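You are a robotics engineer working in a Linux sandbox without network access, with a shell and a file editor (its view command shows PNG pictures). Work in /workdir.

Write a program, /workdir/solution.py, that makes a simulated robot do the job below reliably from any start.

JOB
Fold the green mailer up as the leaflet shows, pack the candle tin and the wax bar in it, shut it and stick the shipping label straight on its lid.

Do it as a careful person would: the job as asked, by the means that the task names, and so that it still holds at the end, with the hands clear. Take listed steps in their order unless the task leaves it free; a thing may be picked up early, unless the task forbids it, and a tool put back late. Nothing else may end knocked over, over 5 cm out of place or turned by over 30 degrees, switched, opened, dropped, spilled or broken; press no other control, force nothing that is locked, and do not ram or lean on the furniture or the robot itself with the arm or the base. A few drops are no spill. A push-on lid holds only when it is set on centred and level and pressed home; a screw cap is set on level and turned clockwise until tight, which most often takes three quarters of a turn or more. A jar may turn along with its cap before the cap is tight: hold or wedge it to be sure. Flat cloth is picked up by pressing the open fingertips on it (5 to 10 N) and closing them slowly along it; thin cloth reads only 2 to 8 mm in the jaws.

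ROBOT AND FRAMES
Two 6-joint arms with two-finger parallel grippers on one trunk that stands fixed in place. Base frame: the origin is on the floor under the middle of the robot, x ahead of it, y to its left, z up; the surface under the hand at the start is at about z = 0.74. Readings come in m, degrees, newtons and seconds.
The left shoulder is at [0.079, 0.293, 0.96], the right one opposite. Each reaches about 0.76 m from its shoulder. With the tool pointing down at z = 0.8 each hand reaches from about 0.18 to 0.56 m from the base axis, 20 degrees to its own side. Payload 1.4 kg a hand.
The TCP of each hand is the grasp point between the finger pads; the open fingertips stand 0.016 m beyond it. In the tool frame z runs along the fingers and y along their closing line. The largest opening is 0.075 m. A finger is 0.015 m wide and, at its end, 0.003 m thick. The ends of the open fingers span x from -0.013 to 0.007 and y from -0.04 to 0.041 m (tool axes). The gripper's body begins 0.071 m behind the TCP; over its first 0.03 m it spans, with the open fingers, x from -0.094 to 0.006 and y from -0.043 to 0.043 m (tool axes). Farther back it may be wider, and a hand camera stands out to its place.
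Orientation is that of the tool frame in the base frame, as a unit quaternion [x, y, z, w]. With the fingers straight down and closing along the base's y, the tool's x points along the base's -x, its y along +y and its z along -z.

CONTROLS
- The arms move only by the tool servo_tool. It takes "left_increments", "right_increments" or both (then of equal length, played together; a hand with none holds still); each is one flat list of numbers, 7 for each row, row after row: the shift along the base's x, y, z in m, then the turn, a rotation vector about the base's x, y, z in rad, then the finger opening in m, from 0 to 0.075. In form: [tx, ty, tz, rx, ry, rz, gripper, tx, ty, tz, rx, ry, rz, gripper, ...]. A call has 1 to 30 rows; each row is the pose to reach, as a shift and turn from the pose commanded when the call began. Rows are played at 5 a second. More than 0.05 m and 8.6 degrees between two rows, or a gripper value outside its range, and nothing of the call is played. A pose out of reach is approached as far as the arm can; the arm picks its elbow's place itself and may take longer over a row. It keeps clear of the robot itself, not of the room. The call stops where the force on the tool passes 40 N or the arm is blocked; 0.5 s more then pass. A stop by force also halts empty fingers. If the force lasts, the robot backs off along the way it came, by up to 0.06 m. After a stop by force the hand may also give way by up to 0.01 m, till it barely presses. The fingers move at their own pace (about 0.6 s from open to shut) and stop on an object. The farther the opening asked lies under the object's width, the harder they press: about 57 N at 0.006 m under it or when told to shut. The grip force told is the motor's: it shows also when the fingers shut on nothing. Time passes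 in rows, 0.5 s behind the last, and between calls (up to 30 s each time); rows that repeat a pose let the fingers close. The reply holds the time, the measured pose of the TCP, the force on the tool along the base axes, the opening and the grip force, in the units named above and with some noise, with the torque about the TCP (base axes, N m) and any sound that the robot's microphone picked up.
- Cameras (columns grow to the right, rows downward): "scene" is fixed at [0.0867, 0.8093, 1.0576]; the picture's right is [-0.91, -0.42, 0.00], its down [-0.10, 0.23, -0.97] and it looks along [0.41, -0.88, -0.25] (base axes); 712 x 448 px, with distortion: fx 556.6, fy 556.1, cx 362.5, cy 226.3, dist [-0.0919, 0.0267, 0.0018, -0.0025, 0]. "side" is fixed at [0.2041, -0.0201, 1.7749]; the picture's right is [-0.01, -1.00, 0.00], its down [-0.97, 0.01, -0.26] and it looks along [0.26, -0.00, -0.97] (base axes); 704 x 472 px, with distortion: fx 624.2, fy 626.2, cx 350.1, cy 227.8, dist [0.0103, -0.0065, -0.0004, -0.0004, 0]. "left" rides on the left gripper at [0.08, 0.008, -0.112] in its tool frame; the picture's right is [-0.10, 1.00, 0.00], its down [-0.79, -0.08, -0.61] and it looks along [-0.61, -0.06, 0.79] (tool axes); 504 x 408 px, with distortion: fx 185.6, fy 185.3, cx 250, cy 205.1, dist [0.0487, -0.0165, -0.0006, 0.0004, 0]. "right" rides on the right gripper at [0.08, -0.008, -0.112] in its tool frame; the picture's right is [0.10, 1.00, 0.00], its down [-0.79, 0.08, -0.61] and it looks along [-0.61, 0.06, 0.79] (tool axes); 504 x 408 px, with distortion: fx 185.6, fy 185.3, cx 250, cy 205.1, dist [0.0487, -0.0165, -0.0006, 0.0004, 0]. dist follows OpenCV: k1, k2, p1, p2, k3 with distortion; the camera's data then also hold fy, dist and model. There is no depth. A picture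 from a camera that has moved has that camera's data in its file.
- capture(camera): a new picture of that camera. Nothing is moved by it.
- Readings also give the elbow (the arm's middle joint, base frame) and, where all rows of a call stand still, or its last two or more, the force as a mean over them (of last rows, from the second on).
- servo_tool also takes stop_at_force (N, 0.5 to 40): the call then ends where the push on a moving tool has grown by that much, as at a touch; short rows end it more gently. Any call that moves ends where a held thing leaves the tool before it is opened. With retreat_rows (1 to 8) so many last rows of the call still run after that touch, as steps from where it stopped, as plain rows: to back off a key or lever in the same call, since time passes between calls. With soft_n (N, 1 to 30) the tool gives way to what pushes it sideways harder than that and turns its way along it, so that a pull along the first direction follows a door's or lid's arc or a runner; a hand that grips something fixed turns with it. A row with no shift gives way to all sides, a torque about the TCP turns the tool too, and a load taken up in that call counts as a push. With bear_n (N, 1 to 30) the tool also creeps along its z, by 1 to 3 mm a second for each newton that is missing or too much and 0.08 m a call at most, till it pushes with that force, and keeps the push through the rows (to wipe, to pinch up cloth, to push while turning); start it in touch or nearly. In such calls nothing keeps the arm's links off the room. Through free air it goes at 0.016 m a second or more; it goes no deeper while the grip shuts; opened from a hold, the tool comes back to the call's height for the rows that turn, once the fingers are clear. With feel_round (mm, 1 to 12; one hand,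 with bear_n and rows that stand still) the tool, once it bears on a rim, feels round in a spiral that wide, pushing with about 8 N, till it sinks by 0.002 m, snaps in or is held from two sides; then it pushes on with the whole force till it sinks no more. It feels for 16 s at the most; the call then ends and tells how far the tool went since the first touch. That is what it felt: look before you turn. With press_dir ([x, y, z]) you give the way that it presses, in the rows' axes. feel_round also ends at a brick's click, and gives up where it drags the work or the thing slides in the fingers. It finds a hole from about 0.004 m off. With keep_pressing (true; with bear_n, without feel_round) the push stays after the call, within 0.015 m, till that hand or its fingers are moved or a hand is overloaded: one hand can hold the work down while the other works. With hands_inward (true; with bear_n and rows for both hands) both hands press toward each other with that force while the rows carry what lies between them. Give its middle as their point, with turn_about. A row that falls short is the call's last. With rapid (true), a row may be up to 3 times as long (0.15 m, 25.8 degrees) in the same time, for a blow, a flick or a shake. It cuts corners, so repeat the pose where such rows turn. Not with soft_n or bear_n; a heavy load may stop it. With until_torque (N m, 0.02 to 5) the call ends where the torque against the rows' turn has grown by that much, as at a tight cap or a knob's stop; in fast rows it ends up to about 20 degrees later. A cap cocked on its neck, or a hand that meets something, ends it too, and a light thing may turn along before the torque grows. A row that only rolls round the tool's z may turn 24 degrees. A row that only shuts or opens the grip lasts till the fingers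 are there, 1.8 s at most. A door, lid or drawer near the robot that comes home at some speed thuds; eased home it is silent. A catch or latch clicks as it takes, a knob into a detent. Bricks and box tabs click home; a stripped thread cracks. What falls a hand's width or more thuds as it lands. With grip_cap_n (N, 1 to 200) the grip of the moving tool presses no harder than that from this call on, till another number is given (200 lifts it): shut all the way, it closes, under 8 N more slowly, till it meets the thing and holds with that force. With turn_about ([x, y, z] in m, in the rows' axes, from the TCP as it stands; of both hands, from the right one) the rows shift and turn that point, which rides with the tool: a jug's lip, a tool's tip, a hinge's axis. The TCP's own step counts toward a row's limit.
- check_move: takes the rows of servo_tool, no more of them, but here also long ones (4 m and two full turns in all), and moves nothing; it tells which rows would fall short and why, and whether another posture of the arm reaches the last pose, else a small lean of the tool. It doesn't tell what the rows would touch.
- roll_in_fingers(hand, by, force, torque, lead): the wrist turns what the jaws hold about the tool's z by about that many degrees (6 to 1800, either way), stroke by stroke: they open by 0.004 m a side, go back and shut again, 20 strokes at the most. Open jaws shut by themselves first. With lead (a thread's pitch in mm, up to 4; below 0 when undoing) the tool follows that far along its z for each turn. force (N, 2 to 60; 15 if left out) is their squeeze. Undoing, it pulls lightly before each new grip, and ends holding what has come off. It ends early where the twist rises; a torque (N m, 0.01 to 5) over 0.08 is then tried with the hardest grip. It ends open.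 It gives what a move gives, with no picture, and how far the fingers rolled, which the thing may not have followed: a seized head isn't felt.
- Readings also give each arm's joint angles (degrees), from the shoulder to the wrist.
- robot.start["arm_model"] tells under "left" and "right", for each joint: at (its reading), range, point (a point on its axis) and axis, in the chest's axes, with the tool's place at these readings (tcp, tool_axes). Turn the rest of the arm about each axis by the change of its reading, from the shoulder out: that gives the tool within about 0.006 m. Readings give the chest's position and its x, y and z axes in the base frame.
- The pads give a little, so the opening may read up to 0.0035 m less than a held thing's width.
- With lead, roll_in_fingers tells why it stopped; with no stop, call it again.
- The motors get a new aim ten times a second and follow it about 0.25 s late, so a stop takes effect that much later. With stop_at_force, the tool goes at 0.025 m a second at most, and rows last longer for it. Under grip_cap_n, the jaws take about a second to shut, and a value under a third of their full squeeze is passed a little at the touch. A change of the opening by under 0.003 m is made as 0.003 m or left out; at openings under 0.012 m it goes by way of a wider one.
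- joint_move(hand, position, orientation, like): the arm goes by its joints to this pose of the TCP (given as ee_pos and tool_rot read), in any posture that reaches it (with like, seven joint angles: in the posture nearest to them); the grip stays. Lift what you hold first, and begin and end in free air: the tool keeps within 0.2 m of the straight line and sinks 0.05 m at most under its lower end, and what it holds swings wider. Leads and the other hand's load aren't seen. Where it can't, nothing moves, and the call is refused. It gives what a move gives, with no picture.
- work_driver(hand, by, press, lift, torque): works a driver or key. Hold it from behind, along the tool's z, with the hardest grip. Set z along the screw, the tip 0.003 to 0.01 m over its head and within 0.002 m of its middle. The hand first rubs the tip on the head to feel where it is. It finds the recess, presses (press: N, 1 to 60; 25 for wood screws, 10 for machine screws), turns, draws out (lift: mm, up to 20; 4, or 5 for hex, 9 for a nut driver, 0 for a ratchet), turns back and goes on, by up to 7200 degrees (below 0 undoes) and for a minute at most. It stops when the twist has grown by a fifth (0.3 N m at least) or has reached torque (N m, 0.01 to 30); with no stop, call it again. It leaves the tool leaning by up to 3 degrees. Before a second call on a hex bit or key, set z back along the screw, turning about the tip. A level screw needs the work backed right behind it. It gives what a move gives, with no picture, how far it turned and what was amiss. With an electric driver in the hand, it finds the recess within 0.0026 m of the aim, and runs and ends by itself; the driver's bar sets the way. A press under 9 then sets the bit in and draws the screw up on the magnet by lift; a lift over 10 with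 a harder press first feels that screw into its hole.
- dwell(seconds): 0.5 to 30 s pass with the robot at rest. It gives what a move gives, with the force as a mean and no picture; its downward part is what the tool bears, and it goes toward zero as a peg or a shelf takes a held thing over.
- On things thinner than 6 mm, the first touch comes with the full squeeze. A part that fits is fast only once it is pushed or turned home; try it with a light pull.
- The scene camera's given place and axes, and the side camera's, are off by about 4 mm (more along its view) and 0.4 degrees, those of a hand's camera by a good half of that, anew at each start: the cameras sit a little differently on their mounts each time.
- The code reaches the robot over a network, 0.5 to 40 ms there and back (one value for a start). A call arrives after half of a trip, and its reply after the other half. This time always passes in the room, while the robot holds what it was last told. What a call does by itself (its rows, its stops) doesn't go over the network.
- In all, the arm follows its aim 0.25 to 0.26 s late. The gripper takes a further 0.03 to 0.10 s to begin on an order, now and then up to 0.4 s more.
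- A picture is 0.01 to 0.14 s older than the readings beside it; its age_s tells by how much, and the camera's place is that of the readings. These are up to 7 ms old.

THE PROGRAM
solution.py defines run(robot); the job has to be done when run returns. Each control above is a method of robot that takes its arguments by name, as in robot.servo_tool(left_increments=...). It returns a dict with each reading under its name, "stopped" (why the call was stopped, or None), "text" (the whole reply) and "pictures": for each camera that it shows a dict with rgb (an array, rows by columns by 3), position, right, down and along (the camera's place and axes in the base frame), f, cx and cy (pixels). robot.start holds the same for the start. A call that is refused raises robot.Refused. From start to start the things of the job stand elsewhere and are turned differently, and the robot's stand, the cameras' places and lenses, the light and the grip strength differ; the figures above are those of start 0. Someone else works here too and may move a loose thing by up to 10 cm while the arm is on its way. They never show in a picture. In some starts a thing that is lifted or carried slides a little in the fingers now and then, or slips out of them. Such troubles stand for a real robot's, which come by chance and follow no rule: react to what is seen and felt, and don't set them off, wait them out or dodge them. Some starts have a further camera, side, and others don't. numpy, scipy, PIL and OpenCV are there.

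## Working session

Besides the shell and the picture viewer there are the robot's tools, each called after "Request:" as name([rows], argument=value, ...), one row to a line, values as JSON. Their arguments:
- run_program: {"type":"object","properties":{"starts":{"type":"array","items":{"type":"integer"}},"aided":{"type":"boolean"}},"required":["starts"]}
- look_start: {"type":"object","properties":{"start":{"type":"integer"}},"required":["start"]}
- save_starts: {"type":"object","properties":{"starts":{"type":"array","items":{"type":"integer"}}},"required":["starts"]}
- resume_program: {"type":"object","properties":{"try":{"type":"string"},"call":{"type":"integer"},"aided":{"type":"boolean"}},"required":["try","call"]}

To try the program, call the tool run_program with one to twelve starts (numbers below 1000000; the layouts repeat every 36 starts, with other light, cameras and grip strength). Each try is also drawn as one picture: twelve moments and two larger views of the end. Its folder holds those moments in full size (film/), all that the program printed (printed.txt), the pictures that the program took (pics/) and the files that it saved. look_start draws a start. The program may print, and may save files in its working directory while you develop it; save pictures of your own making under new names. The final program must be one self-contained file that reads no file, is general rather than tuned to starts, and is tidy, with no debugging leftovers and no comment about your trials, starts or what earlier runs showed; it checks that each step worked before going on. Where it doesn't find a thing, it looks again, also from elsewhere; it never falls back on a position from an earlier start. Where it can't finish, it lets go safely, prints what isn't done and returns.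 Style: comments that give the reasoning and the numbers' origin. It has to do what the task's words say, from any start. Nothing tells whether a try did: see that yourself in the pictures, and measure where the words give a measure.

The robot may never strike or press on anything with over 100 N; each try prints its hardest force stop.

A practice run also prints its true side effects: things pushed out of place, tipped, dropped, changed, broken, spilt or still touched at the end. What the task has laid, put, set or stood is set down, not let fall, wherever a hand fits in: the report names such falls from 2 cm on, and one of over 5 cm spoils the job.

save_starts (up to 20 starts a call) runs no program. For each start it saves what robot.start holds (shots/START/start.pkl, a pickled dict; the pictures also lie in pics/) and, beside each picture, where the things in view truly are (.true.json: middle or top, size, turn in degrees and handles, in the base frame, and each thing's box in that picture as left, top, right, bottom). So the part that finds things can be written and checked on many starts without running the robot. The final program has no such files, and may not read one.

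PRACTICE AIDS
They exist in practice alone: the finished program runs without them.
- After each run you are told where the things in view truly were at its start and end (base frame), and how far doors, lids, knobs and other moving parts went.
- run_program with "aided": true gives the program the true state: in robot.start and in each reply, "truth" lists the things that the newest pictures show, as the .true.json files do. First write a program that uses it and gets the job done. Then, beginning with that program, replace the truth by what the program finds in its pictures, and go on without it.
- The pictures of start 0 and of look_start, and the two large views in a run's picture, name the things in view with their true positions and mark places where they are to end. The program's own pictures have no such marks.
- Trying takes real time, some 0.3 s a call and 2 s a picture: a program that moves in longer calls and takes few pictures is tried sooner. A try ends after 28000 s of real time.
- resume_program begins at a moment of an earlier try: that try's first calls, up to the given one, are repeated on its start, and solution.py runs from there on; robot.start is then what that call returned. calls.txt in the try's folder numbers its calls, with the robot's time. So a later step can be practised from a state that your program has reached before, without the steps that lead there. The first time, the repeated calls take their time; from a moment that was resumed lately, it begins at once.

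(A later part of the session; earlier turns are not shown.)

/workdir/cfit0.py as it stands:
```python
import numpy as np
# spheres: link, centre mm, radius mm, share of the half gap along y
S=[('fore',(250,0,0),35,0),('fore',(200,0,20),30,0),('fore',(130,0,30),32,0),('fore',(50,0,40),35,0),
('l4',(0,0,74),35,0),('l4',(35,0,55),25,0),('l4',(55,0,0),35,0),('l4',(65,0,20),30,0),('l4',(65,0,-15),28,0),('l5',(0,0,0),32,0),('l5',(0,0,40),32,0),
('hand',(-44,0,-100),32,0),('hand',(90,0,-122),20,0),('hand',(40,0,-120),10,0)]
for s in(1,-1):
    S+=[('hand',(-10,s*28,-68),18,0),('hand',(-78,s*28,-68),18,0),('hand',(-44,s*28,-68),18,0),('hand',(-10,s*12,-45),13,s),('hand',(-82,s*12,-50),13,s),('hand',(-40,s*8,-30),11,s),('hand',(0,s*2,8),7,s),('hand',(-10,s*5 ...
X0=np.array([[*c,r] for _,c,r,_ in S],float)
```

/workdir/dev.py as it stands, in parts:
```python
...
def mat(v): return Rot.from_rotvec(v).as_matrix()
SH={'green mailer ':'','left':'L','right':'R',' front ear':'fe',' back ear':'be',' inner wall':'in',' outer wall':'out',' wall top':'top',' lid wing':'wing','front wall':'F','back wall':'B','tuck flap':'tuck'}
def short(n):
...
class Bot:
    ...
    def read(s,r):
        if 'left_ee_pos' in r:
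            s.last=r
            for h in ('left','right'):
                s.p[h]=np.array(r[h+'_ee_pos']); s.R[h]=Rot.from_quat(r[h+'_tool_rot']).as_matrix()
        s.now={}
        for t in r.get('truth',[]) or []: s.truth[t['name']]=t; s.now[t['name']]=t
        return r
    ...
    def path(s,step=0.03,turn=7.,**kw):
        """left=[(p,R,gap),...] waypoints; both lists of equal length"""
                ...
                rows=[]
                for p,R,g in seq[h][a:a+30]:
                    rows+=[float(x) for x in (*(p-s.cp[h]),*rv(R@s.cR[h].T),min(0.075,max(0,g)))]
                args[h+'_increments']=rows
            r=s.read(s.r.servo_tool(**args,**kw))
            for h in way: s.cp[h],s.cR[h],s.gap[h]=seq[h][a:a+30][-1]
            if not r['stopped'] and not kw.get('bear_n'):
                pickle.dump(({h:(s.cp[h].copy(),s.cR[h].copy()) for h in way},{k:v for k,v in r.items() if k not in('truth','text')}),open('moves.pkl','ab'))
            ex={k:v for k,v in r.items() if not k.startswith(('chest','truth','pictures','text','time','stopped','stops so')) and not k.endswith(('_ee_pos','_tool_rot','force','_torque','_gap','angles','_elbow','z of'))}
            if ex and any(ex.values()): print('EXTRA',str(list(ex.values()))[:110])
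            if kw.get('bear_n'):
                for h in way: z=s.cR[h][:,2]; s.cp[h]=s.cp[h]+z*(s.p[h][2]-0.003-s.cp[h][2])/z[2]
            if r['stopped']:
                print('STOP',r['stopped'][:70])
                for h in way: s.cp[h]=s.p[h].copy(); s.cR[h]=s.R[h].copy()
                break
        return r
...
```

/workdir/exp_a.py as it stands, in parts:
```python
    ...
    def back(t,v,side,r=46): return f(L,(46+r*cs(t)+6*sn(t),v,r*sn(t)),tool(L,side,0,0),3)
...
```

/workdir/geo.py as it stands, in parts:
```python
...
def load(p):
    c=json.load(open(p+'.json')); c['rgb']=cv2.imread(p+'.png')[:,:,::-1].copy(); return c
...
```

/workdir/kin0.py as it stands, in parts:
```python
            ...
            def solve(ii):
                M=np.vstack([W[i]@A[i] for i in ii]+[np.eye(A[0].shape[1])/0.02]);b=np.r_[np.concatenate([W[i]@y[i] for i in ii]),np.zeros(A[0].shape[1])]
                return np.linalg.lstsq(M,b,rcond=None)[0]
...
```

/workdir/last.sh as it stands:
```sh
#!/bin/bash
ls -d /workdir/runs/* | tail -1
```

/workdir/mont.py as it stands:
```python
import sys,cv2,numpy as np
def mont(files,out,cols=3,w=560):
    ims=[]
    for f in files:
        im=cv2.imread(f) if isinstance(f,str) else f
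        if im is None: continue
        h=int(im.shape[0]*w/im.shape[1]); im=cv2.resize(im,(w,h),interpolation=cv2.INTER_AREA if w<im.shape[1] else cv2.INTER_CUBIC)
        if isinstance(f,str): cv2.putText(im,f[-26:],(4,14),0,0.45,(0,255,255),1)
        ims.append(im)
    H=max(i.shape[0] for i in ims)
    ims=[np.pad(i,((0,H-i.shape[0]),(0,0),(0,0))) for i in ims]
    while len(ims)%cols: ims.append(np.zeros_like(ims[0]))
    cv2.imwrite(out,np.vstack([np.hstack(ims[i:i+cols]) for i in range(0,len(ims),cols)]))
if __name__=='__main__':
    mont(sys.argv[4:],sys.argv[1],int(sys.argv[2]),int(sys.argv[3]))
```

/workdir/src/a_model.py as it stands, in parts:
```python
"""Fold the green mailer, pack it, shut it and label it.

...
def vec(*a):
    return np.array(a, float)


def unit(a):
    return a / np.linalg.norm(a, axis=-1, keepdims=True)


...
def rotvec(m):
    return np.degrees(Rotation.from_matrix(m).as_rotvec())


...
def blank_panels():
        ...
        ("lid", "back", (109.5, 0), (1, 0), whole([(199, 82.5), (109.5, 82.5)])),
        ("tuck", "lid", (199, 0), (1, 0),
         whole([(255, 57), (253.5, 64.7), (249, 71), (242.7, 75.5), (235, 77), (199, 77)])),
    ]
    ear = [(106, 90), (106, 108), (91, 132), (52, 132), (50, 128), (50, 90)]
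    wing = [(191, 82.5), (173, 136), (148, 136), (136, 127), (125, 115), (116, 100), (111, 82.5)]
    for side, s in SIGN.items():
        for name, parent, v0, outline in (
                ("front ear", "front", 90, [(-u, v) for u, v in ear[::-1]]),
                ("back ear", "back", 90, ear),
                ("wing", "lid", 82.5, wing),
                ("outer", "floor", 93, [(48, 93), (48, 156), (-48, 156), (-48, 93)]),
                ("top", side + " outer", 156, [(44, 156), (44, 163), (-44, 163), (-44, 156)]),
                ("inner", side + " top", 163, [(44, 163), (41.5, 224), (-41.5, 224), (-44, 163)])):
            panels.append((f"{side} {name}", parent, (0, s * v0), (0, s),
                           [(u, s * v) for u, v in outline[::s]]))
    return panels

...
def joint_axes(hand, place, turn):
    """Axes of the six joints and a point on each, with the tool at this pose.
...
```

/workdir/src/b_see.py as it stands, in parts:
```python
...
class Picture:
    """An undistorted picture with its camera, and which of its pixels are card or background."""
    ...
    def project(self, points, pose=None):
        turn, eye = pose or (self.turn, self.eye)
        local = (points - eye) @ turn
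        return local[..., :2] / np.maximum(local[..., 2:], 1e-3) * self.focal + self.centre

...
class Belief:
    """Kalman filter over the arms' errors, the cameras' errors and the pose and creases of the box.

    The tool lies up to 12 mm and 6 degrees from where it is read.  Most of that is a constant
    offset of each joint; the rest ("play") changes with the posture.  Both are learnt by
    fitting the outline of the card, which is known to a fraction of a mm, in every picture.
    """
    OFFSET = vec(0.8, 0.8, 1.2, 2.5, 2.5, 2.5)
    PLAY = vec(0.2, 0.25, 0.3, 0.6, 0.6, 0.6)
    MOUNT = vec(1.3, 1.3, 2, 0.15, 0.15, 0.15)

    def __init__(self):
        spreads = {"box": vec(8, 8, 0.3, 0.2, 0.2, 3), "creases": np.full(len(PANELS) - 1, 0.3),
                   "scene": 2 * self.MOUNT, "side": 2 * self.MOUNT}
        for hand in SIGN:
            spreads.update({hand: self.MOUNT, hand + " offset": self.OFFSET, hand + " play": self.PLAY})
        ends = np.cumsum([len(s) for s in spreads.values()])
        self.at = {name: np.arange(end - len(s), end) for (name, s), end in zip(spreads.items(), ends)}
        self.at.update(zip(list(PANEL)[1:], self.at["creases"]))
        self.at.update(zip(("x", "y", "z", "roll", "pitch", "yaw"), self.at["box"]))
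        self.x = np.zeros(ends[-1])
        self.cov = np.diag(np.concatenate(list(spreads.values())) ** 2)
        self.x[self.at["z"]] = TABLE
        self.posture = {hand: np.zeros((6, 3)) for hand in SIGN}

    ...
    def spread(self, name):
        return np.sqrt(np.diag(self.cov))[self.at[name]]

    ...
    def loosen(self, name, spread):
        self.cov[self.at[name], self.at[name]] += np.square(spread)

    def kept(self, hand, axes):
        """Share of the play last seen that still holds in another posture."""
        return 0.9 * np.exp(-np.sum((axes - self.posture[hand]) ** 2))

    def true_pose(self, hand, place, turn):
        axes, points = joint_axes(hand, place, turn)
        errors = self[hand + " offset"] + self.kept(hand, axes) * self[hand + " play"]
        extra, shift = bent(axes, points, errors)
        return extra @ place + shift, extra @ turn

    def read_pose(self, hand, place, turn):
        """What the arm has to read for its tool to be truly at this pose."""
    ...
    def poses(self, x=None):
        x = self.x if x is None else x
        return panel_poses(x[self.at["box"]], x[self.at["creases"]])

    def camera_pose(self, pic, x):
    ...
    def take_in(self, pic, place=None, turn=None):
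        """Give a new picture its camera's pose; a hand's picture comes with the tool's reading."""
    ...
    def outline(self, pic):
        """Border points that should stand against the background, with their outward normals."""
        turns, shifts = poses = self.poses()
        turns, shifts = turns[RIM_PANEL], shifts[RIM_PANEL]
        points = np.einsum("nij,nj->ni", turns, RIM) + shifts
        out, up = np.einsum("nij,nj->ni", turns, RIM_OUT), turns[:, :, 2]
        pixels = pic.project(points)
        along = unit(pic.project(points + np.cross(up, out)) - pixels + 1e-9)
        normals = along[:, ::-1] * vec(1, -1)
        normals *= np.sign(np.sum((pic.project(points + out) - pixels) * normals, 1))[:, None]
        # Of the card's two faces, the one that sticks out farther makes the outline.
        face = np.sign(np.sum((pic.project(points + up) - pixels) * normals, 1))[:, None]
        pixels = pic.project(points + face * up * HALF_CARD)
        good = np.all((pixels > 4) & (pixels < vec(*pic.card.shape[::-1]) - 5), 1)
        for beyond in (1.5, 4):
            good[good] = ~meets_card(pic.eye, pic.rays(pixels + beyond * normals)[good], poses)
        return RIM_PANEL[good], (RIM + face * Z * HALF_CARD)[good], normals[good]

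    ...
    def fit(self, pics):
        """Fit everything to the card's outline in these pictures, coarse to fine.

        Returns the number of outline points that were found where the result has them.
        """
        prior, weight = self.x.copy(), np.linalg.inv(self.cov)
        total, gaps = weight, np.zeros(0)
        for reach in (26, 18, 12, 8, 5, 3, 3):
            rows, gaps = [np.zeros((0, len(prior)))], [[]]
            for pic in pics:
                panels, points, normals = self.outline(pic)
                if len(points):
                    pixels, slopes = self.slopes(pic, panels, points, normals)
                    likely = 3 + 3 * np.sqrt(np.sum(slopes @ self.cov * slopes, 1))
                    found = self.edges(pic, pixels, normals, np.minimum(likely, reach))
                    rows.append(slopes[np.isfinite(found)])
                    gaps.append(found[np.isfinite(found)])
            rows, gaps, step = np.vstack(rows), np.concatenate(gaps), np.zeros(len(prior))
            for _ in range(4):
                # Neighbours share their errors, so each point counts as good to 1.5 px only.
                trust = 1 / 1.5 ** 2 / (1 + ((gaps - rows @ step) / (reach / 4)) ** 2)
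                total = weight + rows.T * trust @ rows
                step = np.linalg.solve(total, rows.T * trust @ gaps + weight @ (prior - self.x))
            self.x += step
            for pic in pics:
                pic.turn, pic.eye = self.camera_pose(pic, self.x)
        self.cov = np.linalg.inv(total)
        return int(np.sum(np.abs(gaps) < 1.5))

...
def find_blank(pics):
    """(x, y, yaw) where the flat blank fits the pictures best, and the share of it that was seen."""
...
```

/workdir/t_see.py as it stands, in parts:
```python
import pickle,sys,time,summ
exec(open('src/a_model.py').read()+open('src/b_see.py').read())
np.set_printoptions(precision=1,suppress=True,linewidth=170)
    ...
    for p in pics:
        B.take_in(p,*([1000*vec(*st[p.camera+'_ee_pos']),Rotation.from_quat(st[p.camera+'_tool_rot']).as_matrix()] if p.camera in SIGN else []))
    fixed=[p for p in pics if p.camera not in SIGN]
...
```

```bash
cd /workdir && python3 - <<'EOF'
import re
s=open('src/b_see.py').read()
s=s.replace('"scene": 2 * self.MOUNT, "side": 2 * self.MOUNT}','"scene": self.STAND, "side": self.STAND}').replace('    MOUNT = vec(1.3, 1.3, 2, 0.15, 0.15, 0.15)\n','    MOUNT = vec(1.3, 1.3, 2, 0.15, 0.15, 0.15)\n    STAND = vec(4, 4, 7, 0.35, 0.35, 0.35)\n')
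open('src/b_see.py','w').write(s)
EOF
cat > src/c_move.py <<'EOF'


# ------------------------------------------------------------------------------ moving

def tool(hand, side=0, ahead=0, twist=0):
    """Orientation of a hand that points down, its wrist leaning to its own side and back.

    With twist 0 the jaws close along v and the fingers' broad backs face the lid; with twist 90
    they close along u and the backs face the other hand.
    """
    s = SIGN[hand]
    return rot(-ahead * Y) @ rot(-s * side * X) @ rot(-s * twist * Z) @ np.diag([-1.0, 1, -1])


class Frame:
    """A level frame on the table: where the box is, or where it is to be."""

    def __init__(self, x, y, yaw=0.0, lift=0.0):
        self.origin, self.yaw, self.turn = vec(x, y, TABLE + lift), yaw, rot(yaw * Z)
        self.u, self.v = self.turn[:, 0], self.turn[:, 1]

    def at(self, u, v, z=0):
        return self.origin + self.turn @ vec(u, v, z)

    def local(self, point):
        return (point - self.origin) @ self.turn

    def shifted(self, u=0, v=0, z=0):
        x, y, height = self.at(u, v, z)
        return Frame(x, y, self.yaw, height - TABLE)

    def pose(self, point, turn, gap, part=TIP):
        """Waypoint (TCP, orientation, opening) that has this part of the tool at this point."""
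        return self.at(*point) - self.turn @ turn @ part, self.turn @ turn, gap


class Rig:
    """The robot's controls, in true poses."""

    def __init__(self, robot):
        self.robot, self.belief = robot, Belief()
        self.read, self.force, self.width = {}, {}, {}
        self.note(robot.start)
        self.aim = {hand: (*self.read[hand], self.width[hand]) for hand in SIGN}
        self.fixed = [name for name in robot.start["pictures"] if name not in SIGN]

    def note(self, reply):
        self.reply = reply
        for hand in SIGN:
            self.read[hand] = (1000 * vec(*reply[hand + "_ee_pos"]),
                               Rotation.from_quat(reply[hand + "_tool_rot"]).as_matrix())
            self.force[hand] = vec(*reply[hand + "_force"])
            self.width[hand] = 1000 * reply[hand + "_finger_gap"]

    def point(self, hand, part=TIP):
        """Where this part of the tool truly is."""
        place, turn = self.belief.true_pose(hand, *self.read[hand])
        return place + turn @ part

    def box(self):
        return Frame(self.belief["x"], self.belief["y"], self.belief["yaw"])

    def play(self, ways, step=30.0, **options):
        """Take the hands through these commanded poses together; tells whether they got through."""
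        rows = {hand: [self.aim[hand]] for hand in ways}
        for goals in zip(*ways.values()):
            legs = {hand: (goal[0] - rows[hand][-1][0], rotvec(goal[1] @ rows[hand][-1][1].T),
                           goal[2] - rows[hand][-1][2]) for hand, goal in zip(ways, goals)}
            count = 1 + int(max(max(np.linalg.norm(shift) / step, np.linalg.norm(turn) / 7)
                                for shift, turn, _ in legs.values()))
            for hand, (shift, turn, opening) in legs.items():
                place, first, gap = rows[hand][-1]
                rows[hand] += [(place + f * shift, rot(f * turn) @ first, gap + f * opening)
                               for f in np.arange(1, count + 1) / count]
        for start in range(1, len(rows[next(iter(ways))]), 30):
            for hand in ways:
                place, turn, _ = self.aim[hand]
                options[hand + "_increments"] = [
                    float(x) for row in rows[hand][start:start + 30]
                    for x in (*(row[0] - place) / 1000, *np.radians(rotvec(row[1] @ turn.T)),
                              np.clip(row[2] / 1000, 0, 0.075))]
                self.aim[hand] = rows[hand][start:start + 30][-1]
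            self.note(self.robot.servo_tool(**options))
            if self.reply["stopped"]:
                for hand in ways:
                    self.aim[hand] = (*self.read[hand], self.aim[hand][2])
                return False
        return True

    def move(self, ways, **options):
        """Take the hands through these true poses: {hand: [(TCP, orientation, opening), ...]}."""
        return self.play({hand: [(*self.belief.read_pose(hand, place, turn), gap)
                                 for place, turn, gap in way] for hand, way in ways.items()}, **options)

    def nudge(self, shifts, gap=None, **options):
        """Shift the commands, so that what the hands press with is kept."""
        return self.play({hand: [(self.aim[hand][0] + shift, self.aim[hand][1],
                                  self.aim[hand][2] if gap is None else gap)]
                          for hand, shift in shifts.items()}, **options)

    def settle(self, goals, rounds=2):
        """Go to these poses in free air, and make up for what the soft joints leave undone."""
        self.move({hand: [goal] for hand, goal in goals.items()})
        for _ in range(rounds):
            ways = {}
            for hand, (place, turn, gap) in goals.items():
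                place, turn = self.belief.read_pose(hand, place, turn)
                shift, twist = place - self.read[hand][0], rotvec(turn @ self.read[hand][1].T)
                if np.linalg.norm(shift) > 1.2 or np.linalg.norm(twist) > 1:
                    ways[hand] = [(self.aim[hand][0] + 0.8 * shift.clip(-12, 12),
                                   rot(0.8 * twist.clip(-4, 4)) @ self.aim[hand][1], gap)]
            if ways:
                self.play(ways)

    def press(self, hand, force, step=1.2, most=22):
        """Lower a hand in small steps till it bears this force; free air reads about 2 N."""
        for _ in range(int(most / step)):
            if self.force[hand][2] > force:
                return True
            self.nudge({hand: -step * Z})
        return False

    def picture(self, camera):
        pic = Picture(camera, self.robot.capture(camera=camera)["pictures"][camera])
        self.belief.take_in(pic, *self.read.get(camera, ()))
        return pic

    def look(self, *cameras, slid=0.0):
        """Fit the box in new pictures; it may have slid by so many mm since the last ones."""
        self.belief.loosen("box", vec(slid, slid, 0, 0, 0, slid / 3))
        pics = [self.picture(camera) for camera in cameras]
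        self.belief.fit(pics)
        return pics
EOF
cat > lab.py <<'EOF'
"""development wrapper: builds the sources, logs, keeps pictures"""
import glob,sys,pickle,os,re
for _f in sorted(glob.glob('/workdir/src/*.py')): exec(compile(open(_f).read(),_f,'exec'))
np.set_printoptions(precision=1,suppress=True,linewidth=200)
DRY=False; TRUTH={}; RIG=None
SH={'green mailer ':'','left':'L','right':'R',' front ear':'fe',' back ear':'be',' inner wall':'in',' outer wall':'out',' wall top':'top',' lid wing':'wing','front wall':'F','back wall':'B','tuck flap':'tuck',' inner':'in',' outer':'out',' top':'top',' wing':'wing','front':'F','back':'B'}
def short(n):
    for k,v in SH.items(): n=n.replace(k,v)
    return n
LONG={short(n):n for n in PANEL}
def ints(a): return '('+' '.join('%.0f'%x for x in a)+')'
def state(rig,now):
    B=rig.belief; o=[]
    for s,n in list(LONG.items())[1:]:
        t=now.get(s,{}).get('now'); e=B[n]
        if abs(e)>1.5 or (t is not None and abs(t)>1.5): o.append('%s=%.0f'%(s,e)+('' if t is None else '/%.0f'%t)+('?' if B.spread(n)>3 else ''))
    m=now.get('green mailer'); b=B['box']
    return ' '.join(o)+' box'+ints(b-[0,0,TABLE,0,0,0])+('' if not m else '/'+ints([*(1000*vec(*m['centre'])-[0,0,741.5]),m['tilt'],m['yaw']+90]))
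def tstate(now):
    m=now.get('green mailer')
    return ' '.join('%s=%.0f'%(s,t['now']) for s,t in now.items() if abs(t.get('now',0))>1.5)+('' if not m else ' '+ints([*(1000*vec(*m['centre'])-[0,0,741.5]),m['tilt'],m['yaw']+90]))
def line():
    f=sys._getframe()
    while f and ('c_move' in f.f_code.co_filename or 'lab.py' in f.f_code.co_filename or f.f_code.co_filename=='<string>'): f=f.f_back
    return '%s:%d'%(f.f_code.co_name,f.f_lineno) if f else ''
def overlay(B,pic,name):
    k=2 if pic.camera in SIGN else 3
    im=cv2.resize(pic.rgb[:,:,::-1],None,fx=k,fy=k,interpolation=cv2.INTER_CUBIC); T,S=B.poses()
    pa,pt,_=B.outline(pic); P=np.einsum('nij,nj->ni',T[pa],pt)+S[pa]
    for p in pic.project(P): cv2.circle(im,tuple(int(x) for x in (p+0.5)*k),1,(0,0,255),-1)
    if pic.camera not in SIGN:
        c=(pic.project(B['box'][:3]+50*Z)*k).astype(int); x=np.clip(c[0]-504,0,im.shape[1]-1008); y=np.clip(c[1]-408,0,im.shape[0]-816); im=im[y:y+816,x:x+1008]
    os.makedirs('ov',exist_ok=True); cv2.imwrite('ov/%s.jpg'%name,im)
class Spy:
    def __init__(s,robot): s.r=robot; s.start=robot.start; s.Refused=robot.Refused; s.n=0; s.now={}; s.fresh={}
    def __getattr__(s,name):
        def call(**kw):
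            r=getattr(s.r,name)(**kw); s.n+=1
            if r.get('truth'):
                s.now={short(t['name']):t for t in r['truth']}; TRUTH.update(s.now); s.fresh.update(s.now)
            if name!='capture':
                s.fresh=dict(s.now)
                ex={k:v for k,v in r.items() if v and not k.startswith(('chest','truth','pictures','text','time','stopped','stops so')) and not k.endswith(('_ee_pos','_tool_rot','force','_torque','_gap','angles','_elbow','z of'))}
                if ex: print('  EXTRA',s.n,line(),str(ex)[:170])
                if r['stopped']: print('  STOP',s.n,line(),r['stopped'][:110])
            return r
        return call
_fit=Belief.fit
def fit(self,pics):
    if DRY: return 999
    before=pickle.dumps((self.x,self.cov,self.posture)); n=_fit(self,pics); s=RIG.robot
    print('  see',s.n,line(),''.join(p.camera[:2] for p in pics),n,state(RIG,s.fresh))
    for p in pics: overlay(self,p,'%03d_%s'%(s.n,p.camera))
    pickle.dump((before,[(p.camera,p.rgb,p.focal,p.centre,p.read,getattr(p,'joints',None)) for p in pics],dict(s.fresh)),open('ov/%03d.pkl'%s.n,'wb'))
    return n
Belief.fit=fit
def st(tag,*hands):
    r=RIG; f=r.box(); o=[]
    for h in hands: o.append('%s%s lag%s F%s g%.0f'%(h[0],ints(f.local(r.point(h))),ints(r.aim[h][0]-r.read[h][0]),ints(r.force[h]),r.width[h]))
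    print(tag,r.robot.n,*o,'|',tstate(r.robot.now))
def snap(*cams):
    """pictures that are only looked at"""
    if DRY: return
    for c in cams or RIG.fixed:
        p=Picture(c,RIG.robot.capture(camera=c)['pictures'][c])
        if c in SIGN: p.joints=joint_axes(c,*RIG.read[c])
        p.turn,p.eye=RIG.belief.camera_pose(p,RIG.belief.x); overlay(RIG.belief,p,'%03d_%s'%(RIG.robot.n,c))
    print('  snap',RIG.robot.n,tstate(RIG.robot.fresh))
def mark():
    """state for resuming after the last call"""
    if not DRY: pickle.dump({k:v for k,v in RIG.__dict__.items() if k not in('robot','reply')},open('mark%03d.pkl'%RIG.robot.n,'wb')); print('MARK',RIG.robot.n)
def begin(robot,resume=None,cls=None):
    global RIG
    cls=cls or globals().get('Job',Rig)
    if not DRY: sys.stdout=open('log.txt','w',buffering=1)
    spy=Spy(robot)
    if resume:
        RIG=cls.__new__(cls); RIG.__dict__.update(pickle.load(open(glob.glob('/workdir/runs/%03d_*/mark%03d.pkl'%resume)[0],'rb'))); RIG.robot=spy; spy.n=resume[1]
        if DRY: robot.st={h:(RIG.aim[h][0]/1000,RIG.aim[h][1],RIG.aim[h][2]/1000) for h in SIGN}
    else: RIG=cls(spy)
    return RIG
EOF
cat > dry.py <<'EOF'
"""dry run: follows the commands exactly and reports reach and collision margins"""
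import sys,pickle,numpy as np,kin
from scipy.spatial.transform import Rotation as Rot
S,X=pickle.load(open('/workdir/spheres.pkl','rb'))
X=X.copy(); X[:,3]=np.maximum(X[:,3],[12 if s[0]=='hand' and abs(s[1][2])>40 else 0 for s in S])
def spheres(h,p,R,g):
    q,F,m=kin.ik(h,p,R)
    return np.array([F[l][0]+F[l][1]@(c[:3]/1000+[0,sh*g/2,0]) for (l,_,_,sh),c in zip(S,X)]),q,m
RAD=X[:,3]/1000
from cfit0 import X0
def margins(st):
    a,qa,ma=spheres('left',*st['left']); b,qb,mb=spheres('right',*st['right'])
    arm=(np.linalg.norm(a[:,None]-b,axis=-1)-RAD[:,None]-RAD).min()*1000
    r0=X0[:,3]/1000
    body=[(np.maximum(c[:,0]-r0-0.152,c[:,2]-r0-0.9)).min()*1000 for c in(a,b)]
    PL=np.array([[x,y,-70] for x in(-20,-90) for y in(-78,78)])/1000
    HW=np.array([[x,y,-52] for x in(6,-94) for y in(-43,43)]+[[100,0,-122]])/1000; tab=[]
    for i,h in enumerate(('left','right')):
        c=st[h][0]+PL@st[h][1].T; body[i]=min(body[i],np.maximum(c[:,0]-0.152,c[:,2]-0.92).min()*1000)
        tab.append((st[h][0]+HW@st[h][1].T)[:,2].min()*1000-745)
    return dict(jl=ma,jr=mb,arm=arm,bl=body[0],br=body[1],tl=tab[0],tr=tab[1]),qa,qb
class Fake:
    class Refused(Exception): pass
    def __init__(s,n):
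        s.start=pickle.load(open(f'/workdir/shots/{n}/start.pkl','rb')); s.n=0
        s.st={h:(np.array(s.start[h+'_ee_pos']),Rot.from_quat(s.start[h+'_tool_rot']).as_matrix(),0.075) for h in('left','right')}
    def rep(s):
        r=dict(s.start); r['stopped']=None
        for h,(p,R,g) in s.st.items():
            r[h+'_ee_pos']=list(p); r[h+'_tool_rot']=Rot.from_matrix(R).as_quat(); r[h+'_finger_gap']=max(g,0.0025); r[h+'_force']=[0,0,30 if (p+R[:,2]*0.016)[2]-abs(R[2,1])*g/2<0.746 else 0]
        r.pop('arm_model'); return r
    def servo_tool(s,**kw):
        s.n+=1; st0=dict(s.st); worst={}
        rows={h:np.reshape(kw[h+'_increments'],(-1,7)) for h in s.st if h+'_increments' in kw}
        for i in range(len(next(iter(rows.values())))):
            for h,r in rows.items(): s.st[h]=(st0[h][0]+r[i,:3],Rot.from_rotvec(r[i,3:6]).as_matrix()@st0[h][1],r[i,6])
            m,qa,qb=margins(s.st)
            for k,v in m.items():
                if v<4 and v<worst.get(k,(9,))[0]: worst[k]=(round(v),i,(qa if k=='jl' else qb).round().tolist() if k[0]=='j' else '')
        if worst and (lab.line(),set(worst))!=getattr(s,'was',0): print('DRY',lab.line(),worst,file=sys.stderr); s.was=(lab.line(),set(worst))
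        return s.rep()
    def dwell(s,**kw): return s.rep()
    def capture(s,camera): return s.rep()
if __name__=='__main__':
    import os,io,lab; lab.DRY=True; lab.Belief.choose=lambda *a,**k:None
    f=Fake(int(sys.argv[1])); import solution; os.chdir('/tmp'); sys.stdout=io.StringIO(); solution.run(f); print('calls',f.n,file=sys.stderr)
EOF
cat > show.sh <<'EOF'
#!/bin/bash
# show.sh ncols pattern... : log of the newest run, and a montage of its overlays
cd /workdir; R=${RUN:-$(./last.sh)}; echo $R; [ -z "$NOLOG" ] && { cat $R/log.txt | tail -${TAIL:-200}; grep -A12 Traceback $R/printed.txt | tail -8; }
N=$1; shift; F=""; for p in "$@"; do F="$F $(ls $R/ov/*$p*.jpg)"; done; [ -n "$F" ] && python3 mont.py v/a.png $N $((${W:-1500}/$N)) $F; true
EOF
cat > solution.py <<'EOF'
import sys; sys.path.insert(0,'/workdir')
import lab
from lab import *
def first(r):
    B=r.belief; pics=[r.picture(c) for c in r.fixed]
    (x,y,yaw),sc=find_blank(pics); B.x[B.at['box']]=x,y,TABLE,0,0,yaw; B.fit(pics); r.look(L); r.look(R)
def drag(r,goal,V=125):
    B=r.belief; f=r.box()
    r.move({h:[f.pose((0,SIGN[h]*V,45),tool(h,10,0,30),3)] for h in SIGN}); r.look(L,R); f=r.box()
    r.settle({h:f.pose((0,SIGN[h]*V,9),tool(h,10,0,30),3) for h in SIGN},1)
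    for h in SIGN: r.press(h,10)
    for i in range(14):
        f=r.box(); D=goal.origin-f.origin; a=goal.yaw-f.yaw
        if np.linalg.norm(D)<5 and abs(a)<1.5: break
        k=min(1,25/np.linalg.norm(D),12/max(abs(a),1)); was=[r.point(h) for h in SIGN]
        r.nudge({h:k*D+(rot(k*a*Z)-np.eye(3))@f.v*SIGN[h]*V+Z*np.clip((r.force[h][2]-12)/5,-2,2) for h in SIGN},step=8)
        now=[r.point(h) for h in SIGN]; B.x[B.at['box'][:2]]+=(np.mean(now,0)-np.mean(was,0))[:2]
        B.x[B.at['yaw']]+=np.degrees(np.cross(unit(was[0]-was[1]),unit(now[0]-now[1]))[2]); st('drag',L,R)
    r.play({h:[(np.r_[r.read[h][0][:2],r.aim[h][0][2]],*r.aim[h][1:])] for h in SIGN}); r.nudge({h:35*Z for h in SIGN}); r.look(L,R,*r.fixed,slid=8)
def run(robot):
    r=begin(robot); B=r.belief; first(r); drag(r,Frame(345,20)); mark(); f=r.box()
    TL=tool(L,32,0,30); TR=tool(R,20,15,90); G=70; V=-45; H=(8,25)
    def rear(g): return vec(6,-g/2*np.sign(TR[0,1]),16)
    r.move({L:[f.pose((*H,40),TL,3)],R:[f.pose((-116,V,25),TR,G,rear(G))]}); r.look(L,R); f=r.box()
    r.settle({L:f.pose((*H,10),TL,3)}); r.press(L,18); r.look(R,slid=2); f=r.box(); st('hold',L)
    r.settle({R:f.pose((-115,V,5),TR,G,rear(G))}); r.press(R,7,1); st('touch',R); print(f.local(r.point(R,rear(G))))
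    for i in range(5): r.nudge({L:-6*f.u+Z*np.clip((r.force[L][2]-18)/5,-2,2)}); st('pull',L)
    r.look(R,slid=5); f=r.box(); print(f.local(r.point(R,rear(G))))
    r.nudge({R:10*f.u+2*Z}); st('pre',R)
    for i in range(5): r.nudge({R:1.5*Z+0.6*f.u}); st('up',R)
    c,T,_=r.aim[R]
    def arc(t): return (c+f.u*(63*(1-cos(t))+(t-5)*0.2)+Z*63*(sin(t)-sin(5)),T,G)
    for ts in ((7,9,11,14),(17,20,23,26),(29,32,35,38)):
        r.play({R:[arc(t) for t in ts]}); st('lift',R,L)
    mark(); snap(R,'scene')
EOF
python3 dry.py 26
```

```text
Traceback (most recent call last):
  File "/workdir/dry.py", line 46, in <module>
    f=Fake(int(sys.argv[1])); import solution; os.chdir('/tmp'); sys.stdout=io.StringIO(); solution.run(f); print('calls',f.n,file=sys.stderr)
                                                                                           ~~~~~~~~~~~~^^^
  File "/workdir/solution.py", line 21, in run
    r=begin(robot); B=r.belief; first(r); drag(r,Frame(345,20)); mark(); f=r.box()
                                          ~~~~^^^^^^^^^^^^^^^^^
  File "/workdir/solution.py", line 9, in drag
    r.move({h:[f.pose((0,SIGN[h]*V,45),tool(h,10,0,30),3)] for h in SIGN}); r.look(L,R); f=r.box()
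    ~~~~~~^^^^^^^^^^^^^^^^^^^^^^^^^^^^^^^^^^^^^^^^^^^^^^^^^^^^^^^^^^^^^^^^
  File "/workdir/src/c_move.py", line 92, in move
    return self.play({hand: [(*self.belief.read_pose(hand, place, turn), gap)
           ~~~~~~~~~^^^^^^^^^^^^^^^^^^^^^^^^^^^^^^^^^^^^^^^^^^^^^^^^^^^^^^^^^
  File "/workdir/src/c_move.py", line 83, in play
    self.note(self.robot.servo_tool(**options))
              ~~~~~~~~~~~~~~~~~~~~~^^^^^^^^^^^
  File "/workdir/lab.py", line 43, in call
    ex={k:v for k,v in r.items() if v and not k.startswith(('chest','truth','pictures','text','time','stopped','stops so')) and not k.endswith(('_ee_pos','_tool_rot','force','_torque','_gap','angles','_elbow','z of'))}
                                    ^
ValueError: The truth value of an array with more than one element is ambiguous. Use a.any() or a.all()
```

```bash
cd /workdir && sed -i "s/if v and not k.startswith/if not k.startswith/; s/'_elbow','z of'))}/'_elbow','z of')) and v}/" lab.py && python3 dry.py 26
```

```text
calls 32
```

Request:
run_program(starts=[26], aided=true)

```text
start 26: the program ran to its end; ended at 57 s after 80 calls; force stops 0; side effects: sp mailer is still touched; picture: runs/036_start26/film.png
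truly, at the start (base frame, m): green mailer middle [0.326, 0.017, 0.741], turned -88.0 degrees; candle tin middle [0.334, 0.46, 0.75], turned 85.0 degrees; green mailer inside top [0.33, 0.017, 0.743], turned -88.0 degrees; wax bar middle [0.411, 0.292, 0.749], turned -117.0 degrees; shipping label middle [0.444, -0.267, 0.815], turned -67.0 degrees; green mailer left inner wall middle [0.319, 0.211, 0.741], turned to -0.0 degrees (shut 90.0, open 0.0); green mailer right front ear middle [0.254, -0.096, 0.741], turned to -0.0 degrees (shut 90.0, open 0.0); green mailer left wall top middle [0.32, 0.177, 0.741], turned to -0.0 degrees (shut 90.0, open 0.0); green mailer right outer wall middle [0.331, -0.108, 0.741], turned to -0.0 degrees (shut 90.0, open 0.0); green mailer front wall middle [0.249, 0.014, 0.741], turned to 0.0 degrees (shut 90.0, open 0.0); green mailer right wall top middle [0.332, -0.143, 0.741], turned to -0.0 degrees (shut 90.0, open 0.0); green mailer left outer wall middle [0.322, 0.142, 0.741], turned to -0.0 degrees (shut 90.0, open 0.0); green mailer right inner wall middle [0.334, -0.177, 0.741], turned to -0.0 degrees (shut 90.0, open 0.0); green mailer right back ear middle [0.407, -0.09, 0.741], turned to 0.0 degrees (shut 90.0, open 0.0); green mailer left front ear middle [0.246, 0.124, 0.741], turned to -0.0 degrees (shut 90.0, open 0.0); green mailer left back ear middle [0.399, 0.13, 0.741], turned to 0.0 degrees (shut 90.0, open 0.0)
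truly, at the end (base frame, m): green mailer middle [0.343, 0.0, 0.741], turned -88.0 degrees; candle tin middle [0.334, 0.46, 0.75], turned 85.0 degrees; green mailer inside top [0.347, 0.0, 0.743], turned -88.0 degrees; wax bar middle [0.411, 0.292, 0.749], turned -117.0 degrees; shipping label middle [0.444, -0.267, 0.815], turned -67.0 degrees; green mailer front wall middle [0.265, -0.002, 0.742], turned to 1.0 degrees (shut 90.0, open 0.0); green mailer back wall middle [0.421, 0.002, 0.741], turned to 0.0 degrees (shut 90.0, open 0.0); green mailer left outer wall middle [0.339, 0.125, 0.742], turned to 0.0 degrees (shut 90.0, open 0.0); green mailer left back ear middle [0.416, 0.112, 0.742], turned to 0.0 degrees (shut 90.0, open 0.0); green mailer right front ear middle [0.269, -0.112, 0.742], turned to 0.0 degrees (shut 90.0, open 0.0); green mailer left front ear middle [0.263, 0.108, 0.742], turned to 0.0 degrees (shut 90.0, open 0.0); green mailer right outer wall middle [0.346, -0.125, 0.742], turned to 0.0 degrees (shut 90.0, open 0.0); green mailer left wall top middle [0.338, 0.16, 0.742], turned to 0.1 degrees (shut 90.0, open 0.0); green mailer lid middle [0.497, 0.004, 0.742], turned to -0.0 degrees (shut 90.0, open 0.0); green mailer right wall top middle [0.347, -0.159, 0.742], turned to 0.1 degrees (shut 90.0, open 0.0); green mailer right back ear middle [0.422, -0.108, 0.742], turned to 0.0 degrees (shut 90.0, open 0.0)
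truly, parts that move: green mailer left inner wall turns from 90 (shut) to 0 (open) degrees: -0 at the start, -0 to -0 on the way, -0 at the end; green mailer right front ear turns from 90 (shut) to 0 (open) degrees: -0 at the start, -0 to -0 on the way, 0 at the end; green mailer left wall top turns from 90 (shut) to 0 (open) degrees: -0 at the start, -0 to 0.1 on the way, 0.1 at the end; green mailer right outer wall turns from 90 (shut) to 0 (open) degrees: -0 at the start, -0 to -0 on the way, 0 at the end; green mailer front wall turns from 90 (shut) to 0 (open) degrees: 0 at the start, 0 to 1.4 on the way, 1 at the end; green mailer right wall top turns from 90 (shut) to 0 (open) degrees: -0 at the start, -0 to 0.1 on the way, 0.1 at the end; green mailer left outer wall turns from 90 (shut) to 0 (open) degrees: -0 at the start, -0 to -0 on the way, 0 at the end; green mailer right inner wall turns from 90 (shut) to 0 (open) degrees: -0 at the start, -0 to -0 on the way, -0 at the end
```

```bash
cd /workdir && ./show.sh 2; ls $(./last.sh)/ov/*.jpg | xargs -n1 basename | tr '\n' ' '
```

```text
/workdir/runs/036_start26
  see 2 first:6 scsi 542  box(333 18 -0 0 0 2)/(326 17 -0 0 2)
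  see 3 first:6 le 263  box(322 20 -0 0 0 2)/(326 17 -0 0 2)
  see 4 first:6 ri 323  box(323 19 -0 0 0 2)/(326 17 -0 0 2)
  see 7 drag:9 leri 522  box(317 23 0 0 0 2)/(326 17 -0 0 2)
drag 27 l(2 125 -1) lag(15 -4 -2) F(-5 1 8) g4 r(2 -126 1) lag(11 2 -2) F(-5 -1 6) g2 |  (335 16 -0 0 2)
drag 28 l(2 125 -2) lag(16 -4 -3) F(-7 2 7) g4 r(2 -126 1) lag(14 2 -4) F(-5 -1 7) g2 |  (347 14 -0 0 0)
  see 34 drag:19 leriscsi 971  box(337 21 0 0 0 1)/(347 14 0 0 0)
MARK 34
  see 37 run:24 leri 355  box(337 19 0 0 0 1)/(347 14 0 0 0)
  see 54 run:25 ri 161  box(337 17 0 0 0 1)/(347 11 0 0 1)
hold 54 l(9 23 1) lag(0 0 -7) F(-0 8 19) g4 |  (347 11 0 0 1)
touch 63 r(-81 -38 11) lag(3 1 -1) F(-3 -4 10) g70 |  (347 11 -0 0 1)
[-114.5  -43.7    0.1]
pull 64 l(9 21 1) lag(-5 2 -8) F(4 6 15) g4 |  (347 10 0 0 1)
pull 65 l(7 18 2) lag(-9 4 -9) F(4 5 14) g4 |  (346 8 -0 0 1)
pull 66 l(6 16 1) lag(-13 6 -10) F(4 7 16) g4 |  (344 5 -0 0 1)
pull 67 l(3 14 2) lag(-16 8 -11) F(4 6 17) g4 |  (343 3 -0 0 1)
pull 68 l(1 12 2) lag(-19 10 -11) F(6 7 15) g4 |  (341 2 -0 0 1)
  see 69 run:28 ri 140  box(333 7 0 0 0 1)/(341 2 -0 0 1)
[-109.7  -33.4    0.6]
pre 70 r(-75 -28 10) lag(10 2 2) F(-7 -3 9) g70 |  (341 2 -0 0 1)
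up 71 r(-74 -28 11) lag(11 2 4) F(-6 -2 3) g70 |  (341 2 -0 0 1)
up 72 r(-74 -28 11) lag(11 2 5) F(-6 -1 1) g70 |  (341 2 -0 0 1)
up 73 r(-74 -28 11) lag(11 2 6) F(-4 0 -3) g70 |  (342 2 -0 0 1)
up 74 r(-73 -29 12) lag(11 3 7) F(-4 0 -3) g70 |  (342 1 -0 0 1)
up 75 r(-72 -30 13) lag(11 4 7) F(-4 0 -4) g70 |  (342 1 -0 0 1)
lift 76 r(-58 -24 28) lag(1 -2 2) F(-2 1 -2) g70 l(5 22 2) lag(-19 10 -12) F(4 5 16) g4 |  (343 0 -0 0 2)
lift 77 r(-50 -24 41) lag(-0 -1 1) F(-1 0 -2) g70 l(5 22 2) lag(-19 10 -12) F(4 4 14) g4 |  (343 0 -0 0 2)
lift 78 r(-40 -25 51) lag(-1 0 2) F(-0 1 -4) g70 l(5 22 2) lag(-19 10 -12) F(5 4 15) g4 |  (343 0 -0 0 2)
MARK 78
  snap 80  (343 0 -0 0 2)
002_scene.jpg 002_side.jpg 003_left.jpg 004_right.jpg 007_left.jpg 007_right.jpg 034_left.jpg 034_right.jpg 034_scene.jpg 034_side.jpg 037_left.jpg 037_right.jpg 054_right.jpg 069_right.jpg 079_right.jpg 080_scene.jpg 
```

```bash
cd /workdir && cat > t_stiff.py <<'EOF'
import pickle,glob
exec(open('src/a_model.py').read())
np.set_printoptions(precision=2,suppress=True,linewidth=170)
for run in ('024','025','026','028','030','034','035','021'):
    D=[]
    for fn in glob.glob(f'runs/{run}*/moves.pkl'):
        f=open(fn,'rb')
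        try:
            while 1:
                c,l=pickle.load(f)
                for h in c:
                    p=1000*vec(*l[h+'_ee_pos']); T=Rotation.from_quat(l[h+'_tool_rot']).as_matrix()
                    ax,pt=joint_axes(h,p,T); J=np.vstack([np.radians(np.cross(ax,p-pt)).T,ax.T])
                    dq=np.linalg.solve(J,np.r_[p-1000*c[h][0],rotvec(T@c[h][1].T)])
                    tau=np.cross(ax,p-pt)/1000@l[h+'_force']+ax@l[h+'_torque']
                    D.append(np.r_[dq,tau])
        except EOFError: pass
    D=np.array(D); D=D[np.abs(D[:,:6]).max(1)<9]
    fits=[np.polyfit(D[:,j],D[:,6+j],1) for j in range(6)]
    print(run,len(D),'k',vec(*[f[0] for f in fits]),'c',vec(*[f[1] for f in fits]),'r',vec(*[np.corrcoef(D[:,j],D[:,6+j])[0,1] for j in range(6)]),'sd',D[:,:6].std(0))
EOF
python3 t_stiff.py; cat runs/034*/solution.py | tail -22; grep -v fix runs/034*/log.txt | cut -c1-200 | head -24
```

```text
024 224 k [2.16 2.77 2.18 0.12 0.26 0.16] c [0.39 0.13 0.2  0.48 0.01 0.04] r [0.63 0.73 0.55 0.14 0.74 0.83] sd [0.13 0.37 0.24 0.66 0.63 0.57]
025 42 k [3.55 3.32 2.64 0.07 0.02 0.13] c [ 0.21 -0.08 -0.11  0.43 -0.02 -0.01] r [0.57 0.74 0.68 0.08 0.04 0.55] sd [0.13 0.45 0.32 1.05 0.68 0.56]
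026 35 k [4.86 5.93 2.75 0.24 0.3  0.31] c [ 0.3   0.92  0.35  0.57  0.01 -0.08] r [0.61 0.89 0.74 0.46 0.65 0.93] sd [0.09 0.33 0.34 0.85 0.62 0.43]
028 374 k [3.81 2.37 0.44 0.25 0.3  0.18] c [-0.22 -1.26 -0.49 -0.06 -0.06 -0.04] r [0.84 0.63 0.2  0.33 0.69 0.64] sd [0.46 0.49 0.56 0.95 1.37 0.61]
030 27 k [1.99 1.86 2.26 0.18 0.25 0.2 ] c [ 0.44 -0.84 -0.    0.37 -0.03 -0.03] r [0.5  0.53 0.65 0.3  0.72 0.7 ] sd [0.14 0.5  0.28 0.86 0.79 0.42]
034 330 k [4.28 3.37 1.49 0.35 0.3  0.14] c [ 0.36 -0.16 -0.1   0.21 -0.03  0.01] r [0.9  0.75 0.39 0.64 0.78 0.83] sd [0.29 0.4  0.23 1.24 1.15 0.86]
035 44 k [3.63 2.64 2.57 0.33 0.11 0.1 ] c [-0.09  0.11 -0.94  0.13 -0.02 -0.02] r [0.77 0.4  0.71 0.52 0.37 0.59] sd [0.16 0.22 0.37 0.86 0.61 0.46]
021 20 k [ 0.2   2.42  1.36 -0.05  0.26  0.06] c [ 0.41 -0.33  0.88  0.95  0.04  0.04] r [ 0.15  0.39  0.3  -0.05  0.69  0.24] sd [0.23 0.4  0.3  0.67 0.4  0.58]
    quiet()
    b=Bot(robot); R,L='right','left'; d={R:np.zeros(3),L:np.zeros(3)}; f=Fr(b,d)
    TR=tool(R,20,0,30); G=24; U=-72
    b.path(right=[f(R,(U,-50,40),TR,3)],left=[f(L,(U,140,40),tool(L,30,0,0),G)])
    d[R]=flat_fix(b,R)
    for side,fwd in ((8,0),(18,0),(30,0),(42,0),(54,0),(18,15),(30,15),(18,-12)):
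        T=rx(-side)@ry(-fwd)@DOWN; loc=(0,G/2,16)
        b.pic('side'); f=Fr(b,d); b.path(left=[f(L,(U,137,25),T,G,loc)]); d[L]=flat_fix(b,L)
        land(b,R,f(R,(U,-50,9),TR,3)); touch(b,R,9)
        b.pic('left'); f=Fr(b,d)
        land(b,L,f(L,(U,138,7),T,G,loc)); touch(b,L,7,0.001); p0=b.p[L].copy(); o=[]
        for i in range(5):
            b.by(R,[0,0.006,0]); o.append('%.0f/%.1f/%.0f'%((Fr(b,d).o-f.o)[1]*1000,(b.p[L]-p0)[1]*1000,b.last['right_force'][2]))
        print('drag',*o,A(b,'Lfe')); o=[]
        b.by(L,[0,-0.009,0.002]); p0=b.p[L].copy()
        for i in range(14):
            b.by(L,[0,0,0.0015]); q=(b.p[L]-p0)*1000; a=A(b,'Lfe'); o.append('%.1f/%.1f:%.1f'%(-q[1],q[2],a))
            if a>7 or q[2]>10: break
        print('==',side,fwd,' '.join(o[1:]))
        b.by(L,[0,0.025,0.002]); b.by(L,[0,0,0.012])
        b.by(R,[0,-0.045,0]); b.go(R,np.r_[b.p[R][:2],b.cp[R][2]]); b.by(R,[0,0,0.02]); f=Fr(b,d)
        land(b,L,f(L,(U,122,10),T,G,loc)); touch(b,L,5.5); b.by(L,[0,0.005,0.02]); print('rest',ang(b))
touch r 9.5 [364.4 -68.5 759.2] e [-0.5 -2.7  3.5] rot [-0.6  0.3 -0. ] F [-2.2, -3.3, 10.3] T [-0.06, -0.03, 0.02] g 2.0 0.0  |432 -19 742 y-91 t0
touch l 14.5 [363.6 104.8 757.1] e [-2.3  0.1  3.8] rot [-0.1  0.6 -0.4] F [-3.3, 2.7, 8.9] T [0.08, -0.05, -0.04] g 24.1 0.3  |432 -19 742 y-91 t0
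drag 3/0.0/9 4/0.0/12 4/0.0/13 4/0.0/16 4/0.0/17 0.0
== 8 0 0.1/0.4:-0.0 0.1/0.7:0.0 -0.3/0.9:0.0 -0.2/1.3:0.5 -0.0/2.7:2.1 -0.1/4.4:4.5 -0.0/5.9:6.7 -0.1/7.5:8.8
touch l 34.5 [360.9  91.8 760. ] e [-0.4  0.9  5. ] rot [ 0.2 -0.1 -0.5] F [-0.9, 1.3, 7.7] T [0.14, 0.03, -0.06] g 24.1 0.1  |429 -16 742 y-91 t0
rest |429 -16 742 y-91 t0
touch r 40.9 [359.2 -66.1 758.9] e [-1.9 -1.5  5.2] rot [0.2 0.8 0.2] F [0.5, -1.8, 12.0] T [-0.14, 0.06, 0.06] g 2.0 0.0  |429 -16 742 y-91 t0
touch l 46.7 [361.8 110.8 759.1] e [-1.8  0.8  3.2] rot [0.4 0.3 0.2] F [-3.5, 2.2, 8.2] T [0.11, -0.02, -0.01] g 24.1 0.0  |429 -16 742 y-91 t0
drag 0/-0.1/14 4/-0.1/14 5/-0.1/17 5/-0.1/19 5/-0.1/22 0.0
== 18 0 0.3/0.8:-0.0 0.3/1.1:0.0 0.3/1.3:0.0 0.6/2.3:0.9 0.2/3.3:2.3 0.3/4.8:4.0 0.1/6.4:6.6 0.5/7.4:8.1
touch l 66.7 [359.9  96.2 761.8] e [-2.2  1.   3.9] rot [ 0.1  0.2 -0.7] F [-3.0, 3.1, 8.7] T [0.07, -0.08, -0.03] g 24.1 0.0  |429 -13 741 y-90 t0
rest |429 -13 741 y-90 t0
touch r 73.8 [360.7 -63.2 759.1] e [-2.3 -0.8  5.8] rot [ 0.2  0.8 -0.4] F [-2.0, -3.3, 9.4] T [-0.05, 0.06, 0.03] g 2.0 0.1  |429 -13 742 y-90 t0
touch l 79.7 [359.3 117.9 760. ] e [-1.8 -0.   4.3] rot [-0.   0.9  0.3] F [-3.5, 4.7, 10.6] T [0.17, -0.08, 0.03] g 23.8 0.0  |429 -13 742 y-90 t0
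drag 0/0.0/12 3/0.0/14 4/-0.2/18 4/-0.2/19 4/-0.2/20 0.1
== 30 0 0.1/0.5:0.0 -0.3/1.0:0.0 -0.2/1.2:0.0 -0.3/1.5:0.0 -0.2/1.5:0.0 -0.4/2.5:1.3 -0.5/3.8:2.5 3.2/7.3:1.1 4.2/9.3:1.1 4.4/10.6:1.1
touch l 99.6 [360.4 103.2 763.1] e [-1.   0.6  2. ] rot [-0.  -0.  -0.5] F [-2.1, 2.7, 6.1] T [0.08, 0.0, -0.03] g 24.1 0.0  |428 -11 742 y-90 t0
rest |428 -11 742 y-90 t0
touch r 106.0 [359.  -62.3 759.2] e [-2.  -1.9  5.4] rot [0.2 0.7 0.2] F [-1.5, -2.6, 10.0] T [-0.03, 0.08, 0.02] g 2.0 0.0  |428 -11 742 y-90 t0
touch l 109.7 [357.1 123.9 760.3] e [-1.4  1.4  1.6] rot [0.5 0.2 0.5] F [-3.4, 4.0, 7.8] T [0.18, -0.08, 0.03] g 23.8 0.1  |428 -11 742 y-90 t0
drag 0/0.0/13 4/0.0/16 4/-0.2/17 4/-0.2/19 4/-0.2/22 0.0
== 42 0 -0.0/0.5:0.1 -0.1/0.9:0.1 -0.1/1.1:0.1 -0.0/1.2:0.1 -0.0/1.4:0.1 -0.2/2.8:0.5 4.9/7.6:0.0 5.9/10.3:0.0
touch l 128.1 [355.8 113.5 763.2] e [-1.4 -0.1  2.2] rot [-0.2  0.3 -0.2] F [-2.4, 1.4, 5.6] T [0.13, 0.03, -0.01] g 23.8 0.1  |427 -6 742 y-90 t0
rest |427 -5 742 y-90 t0
```

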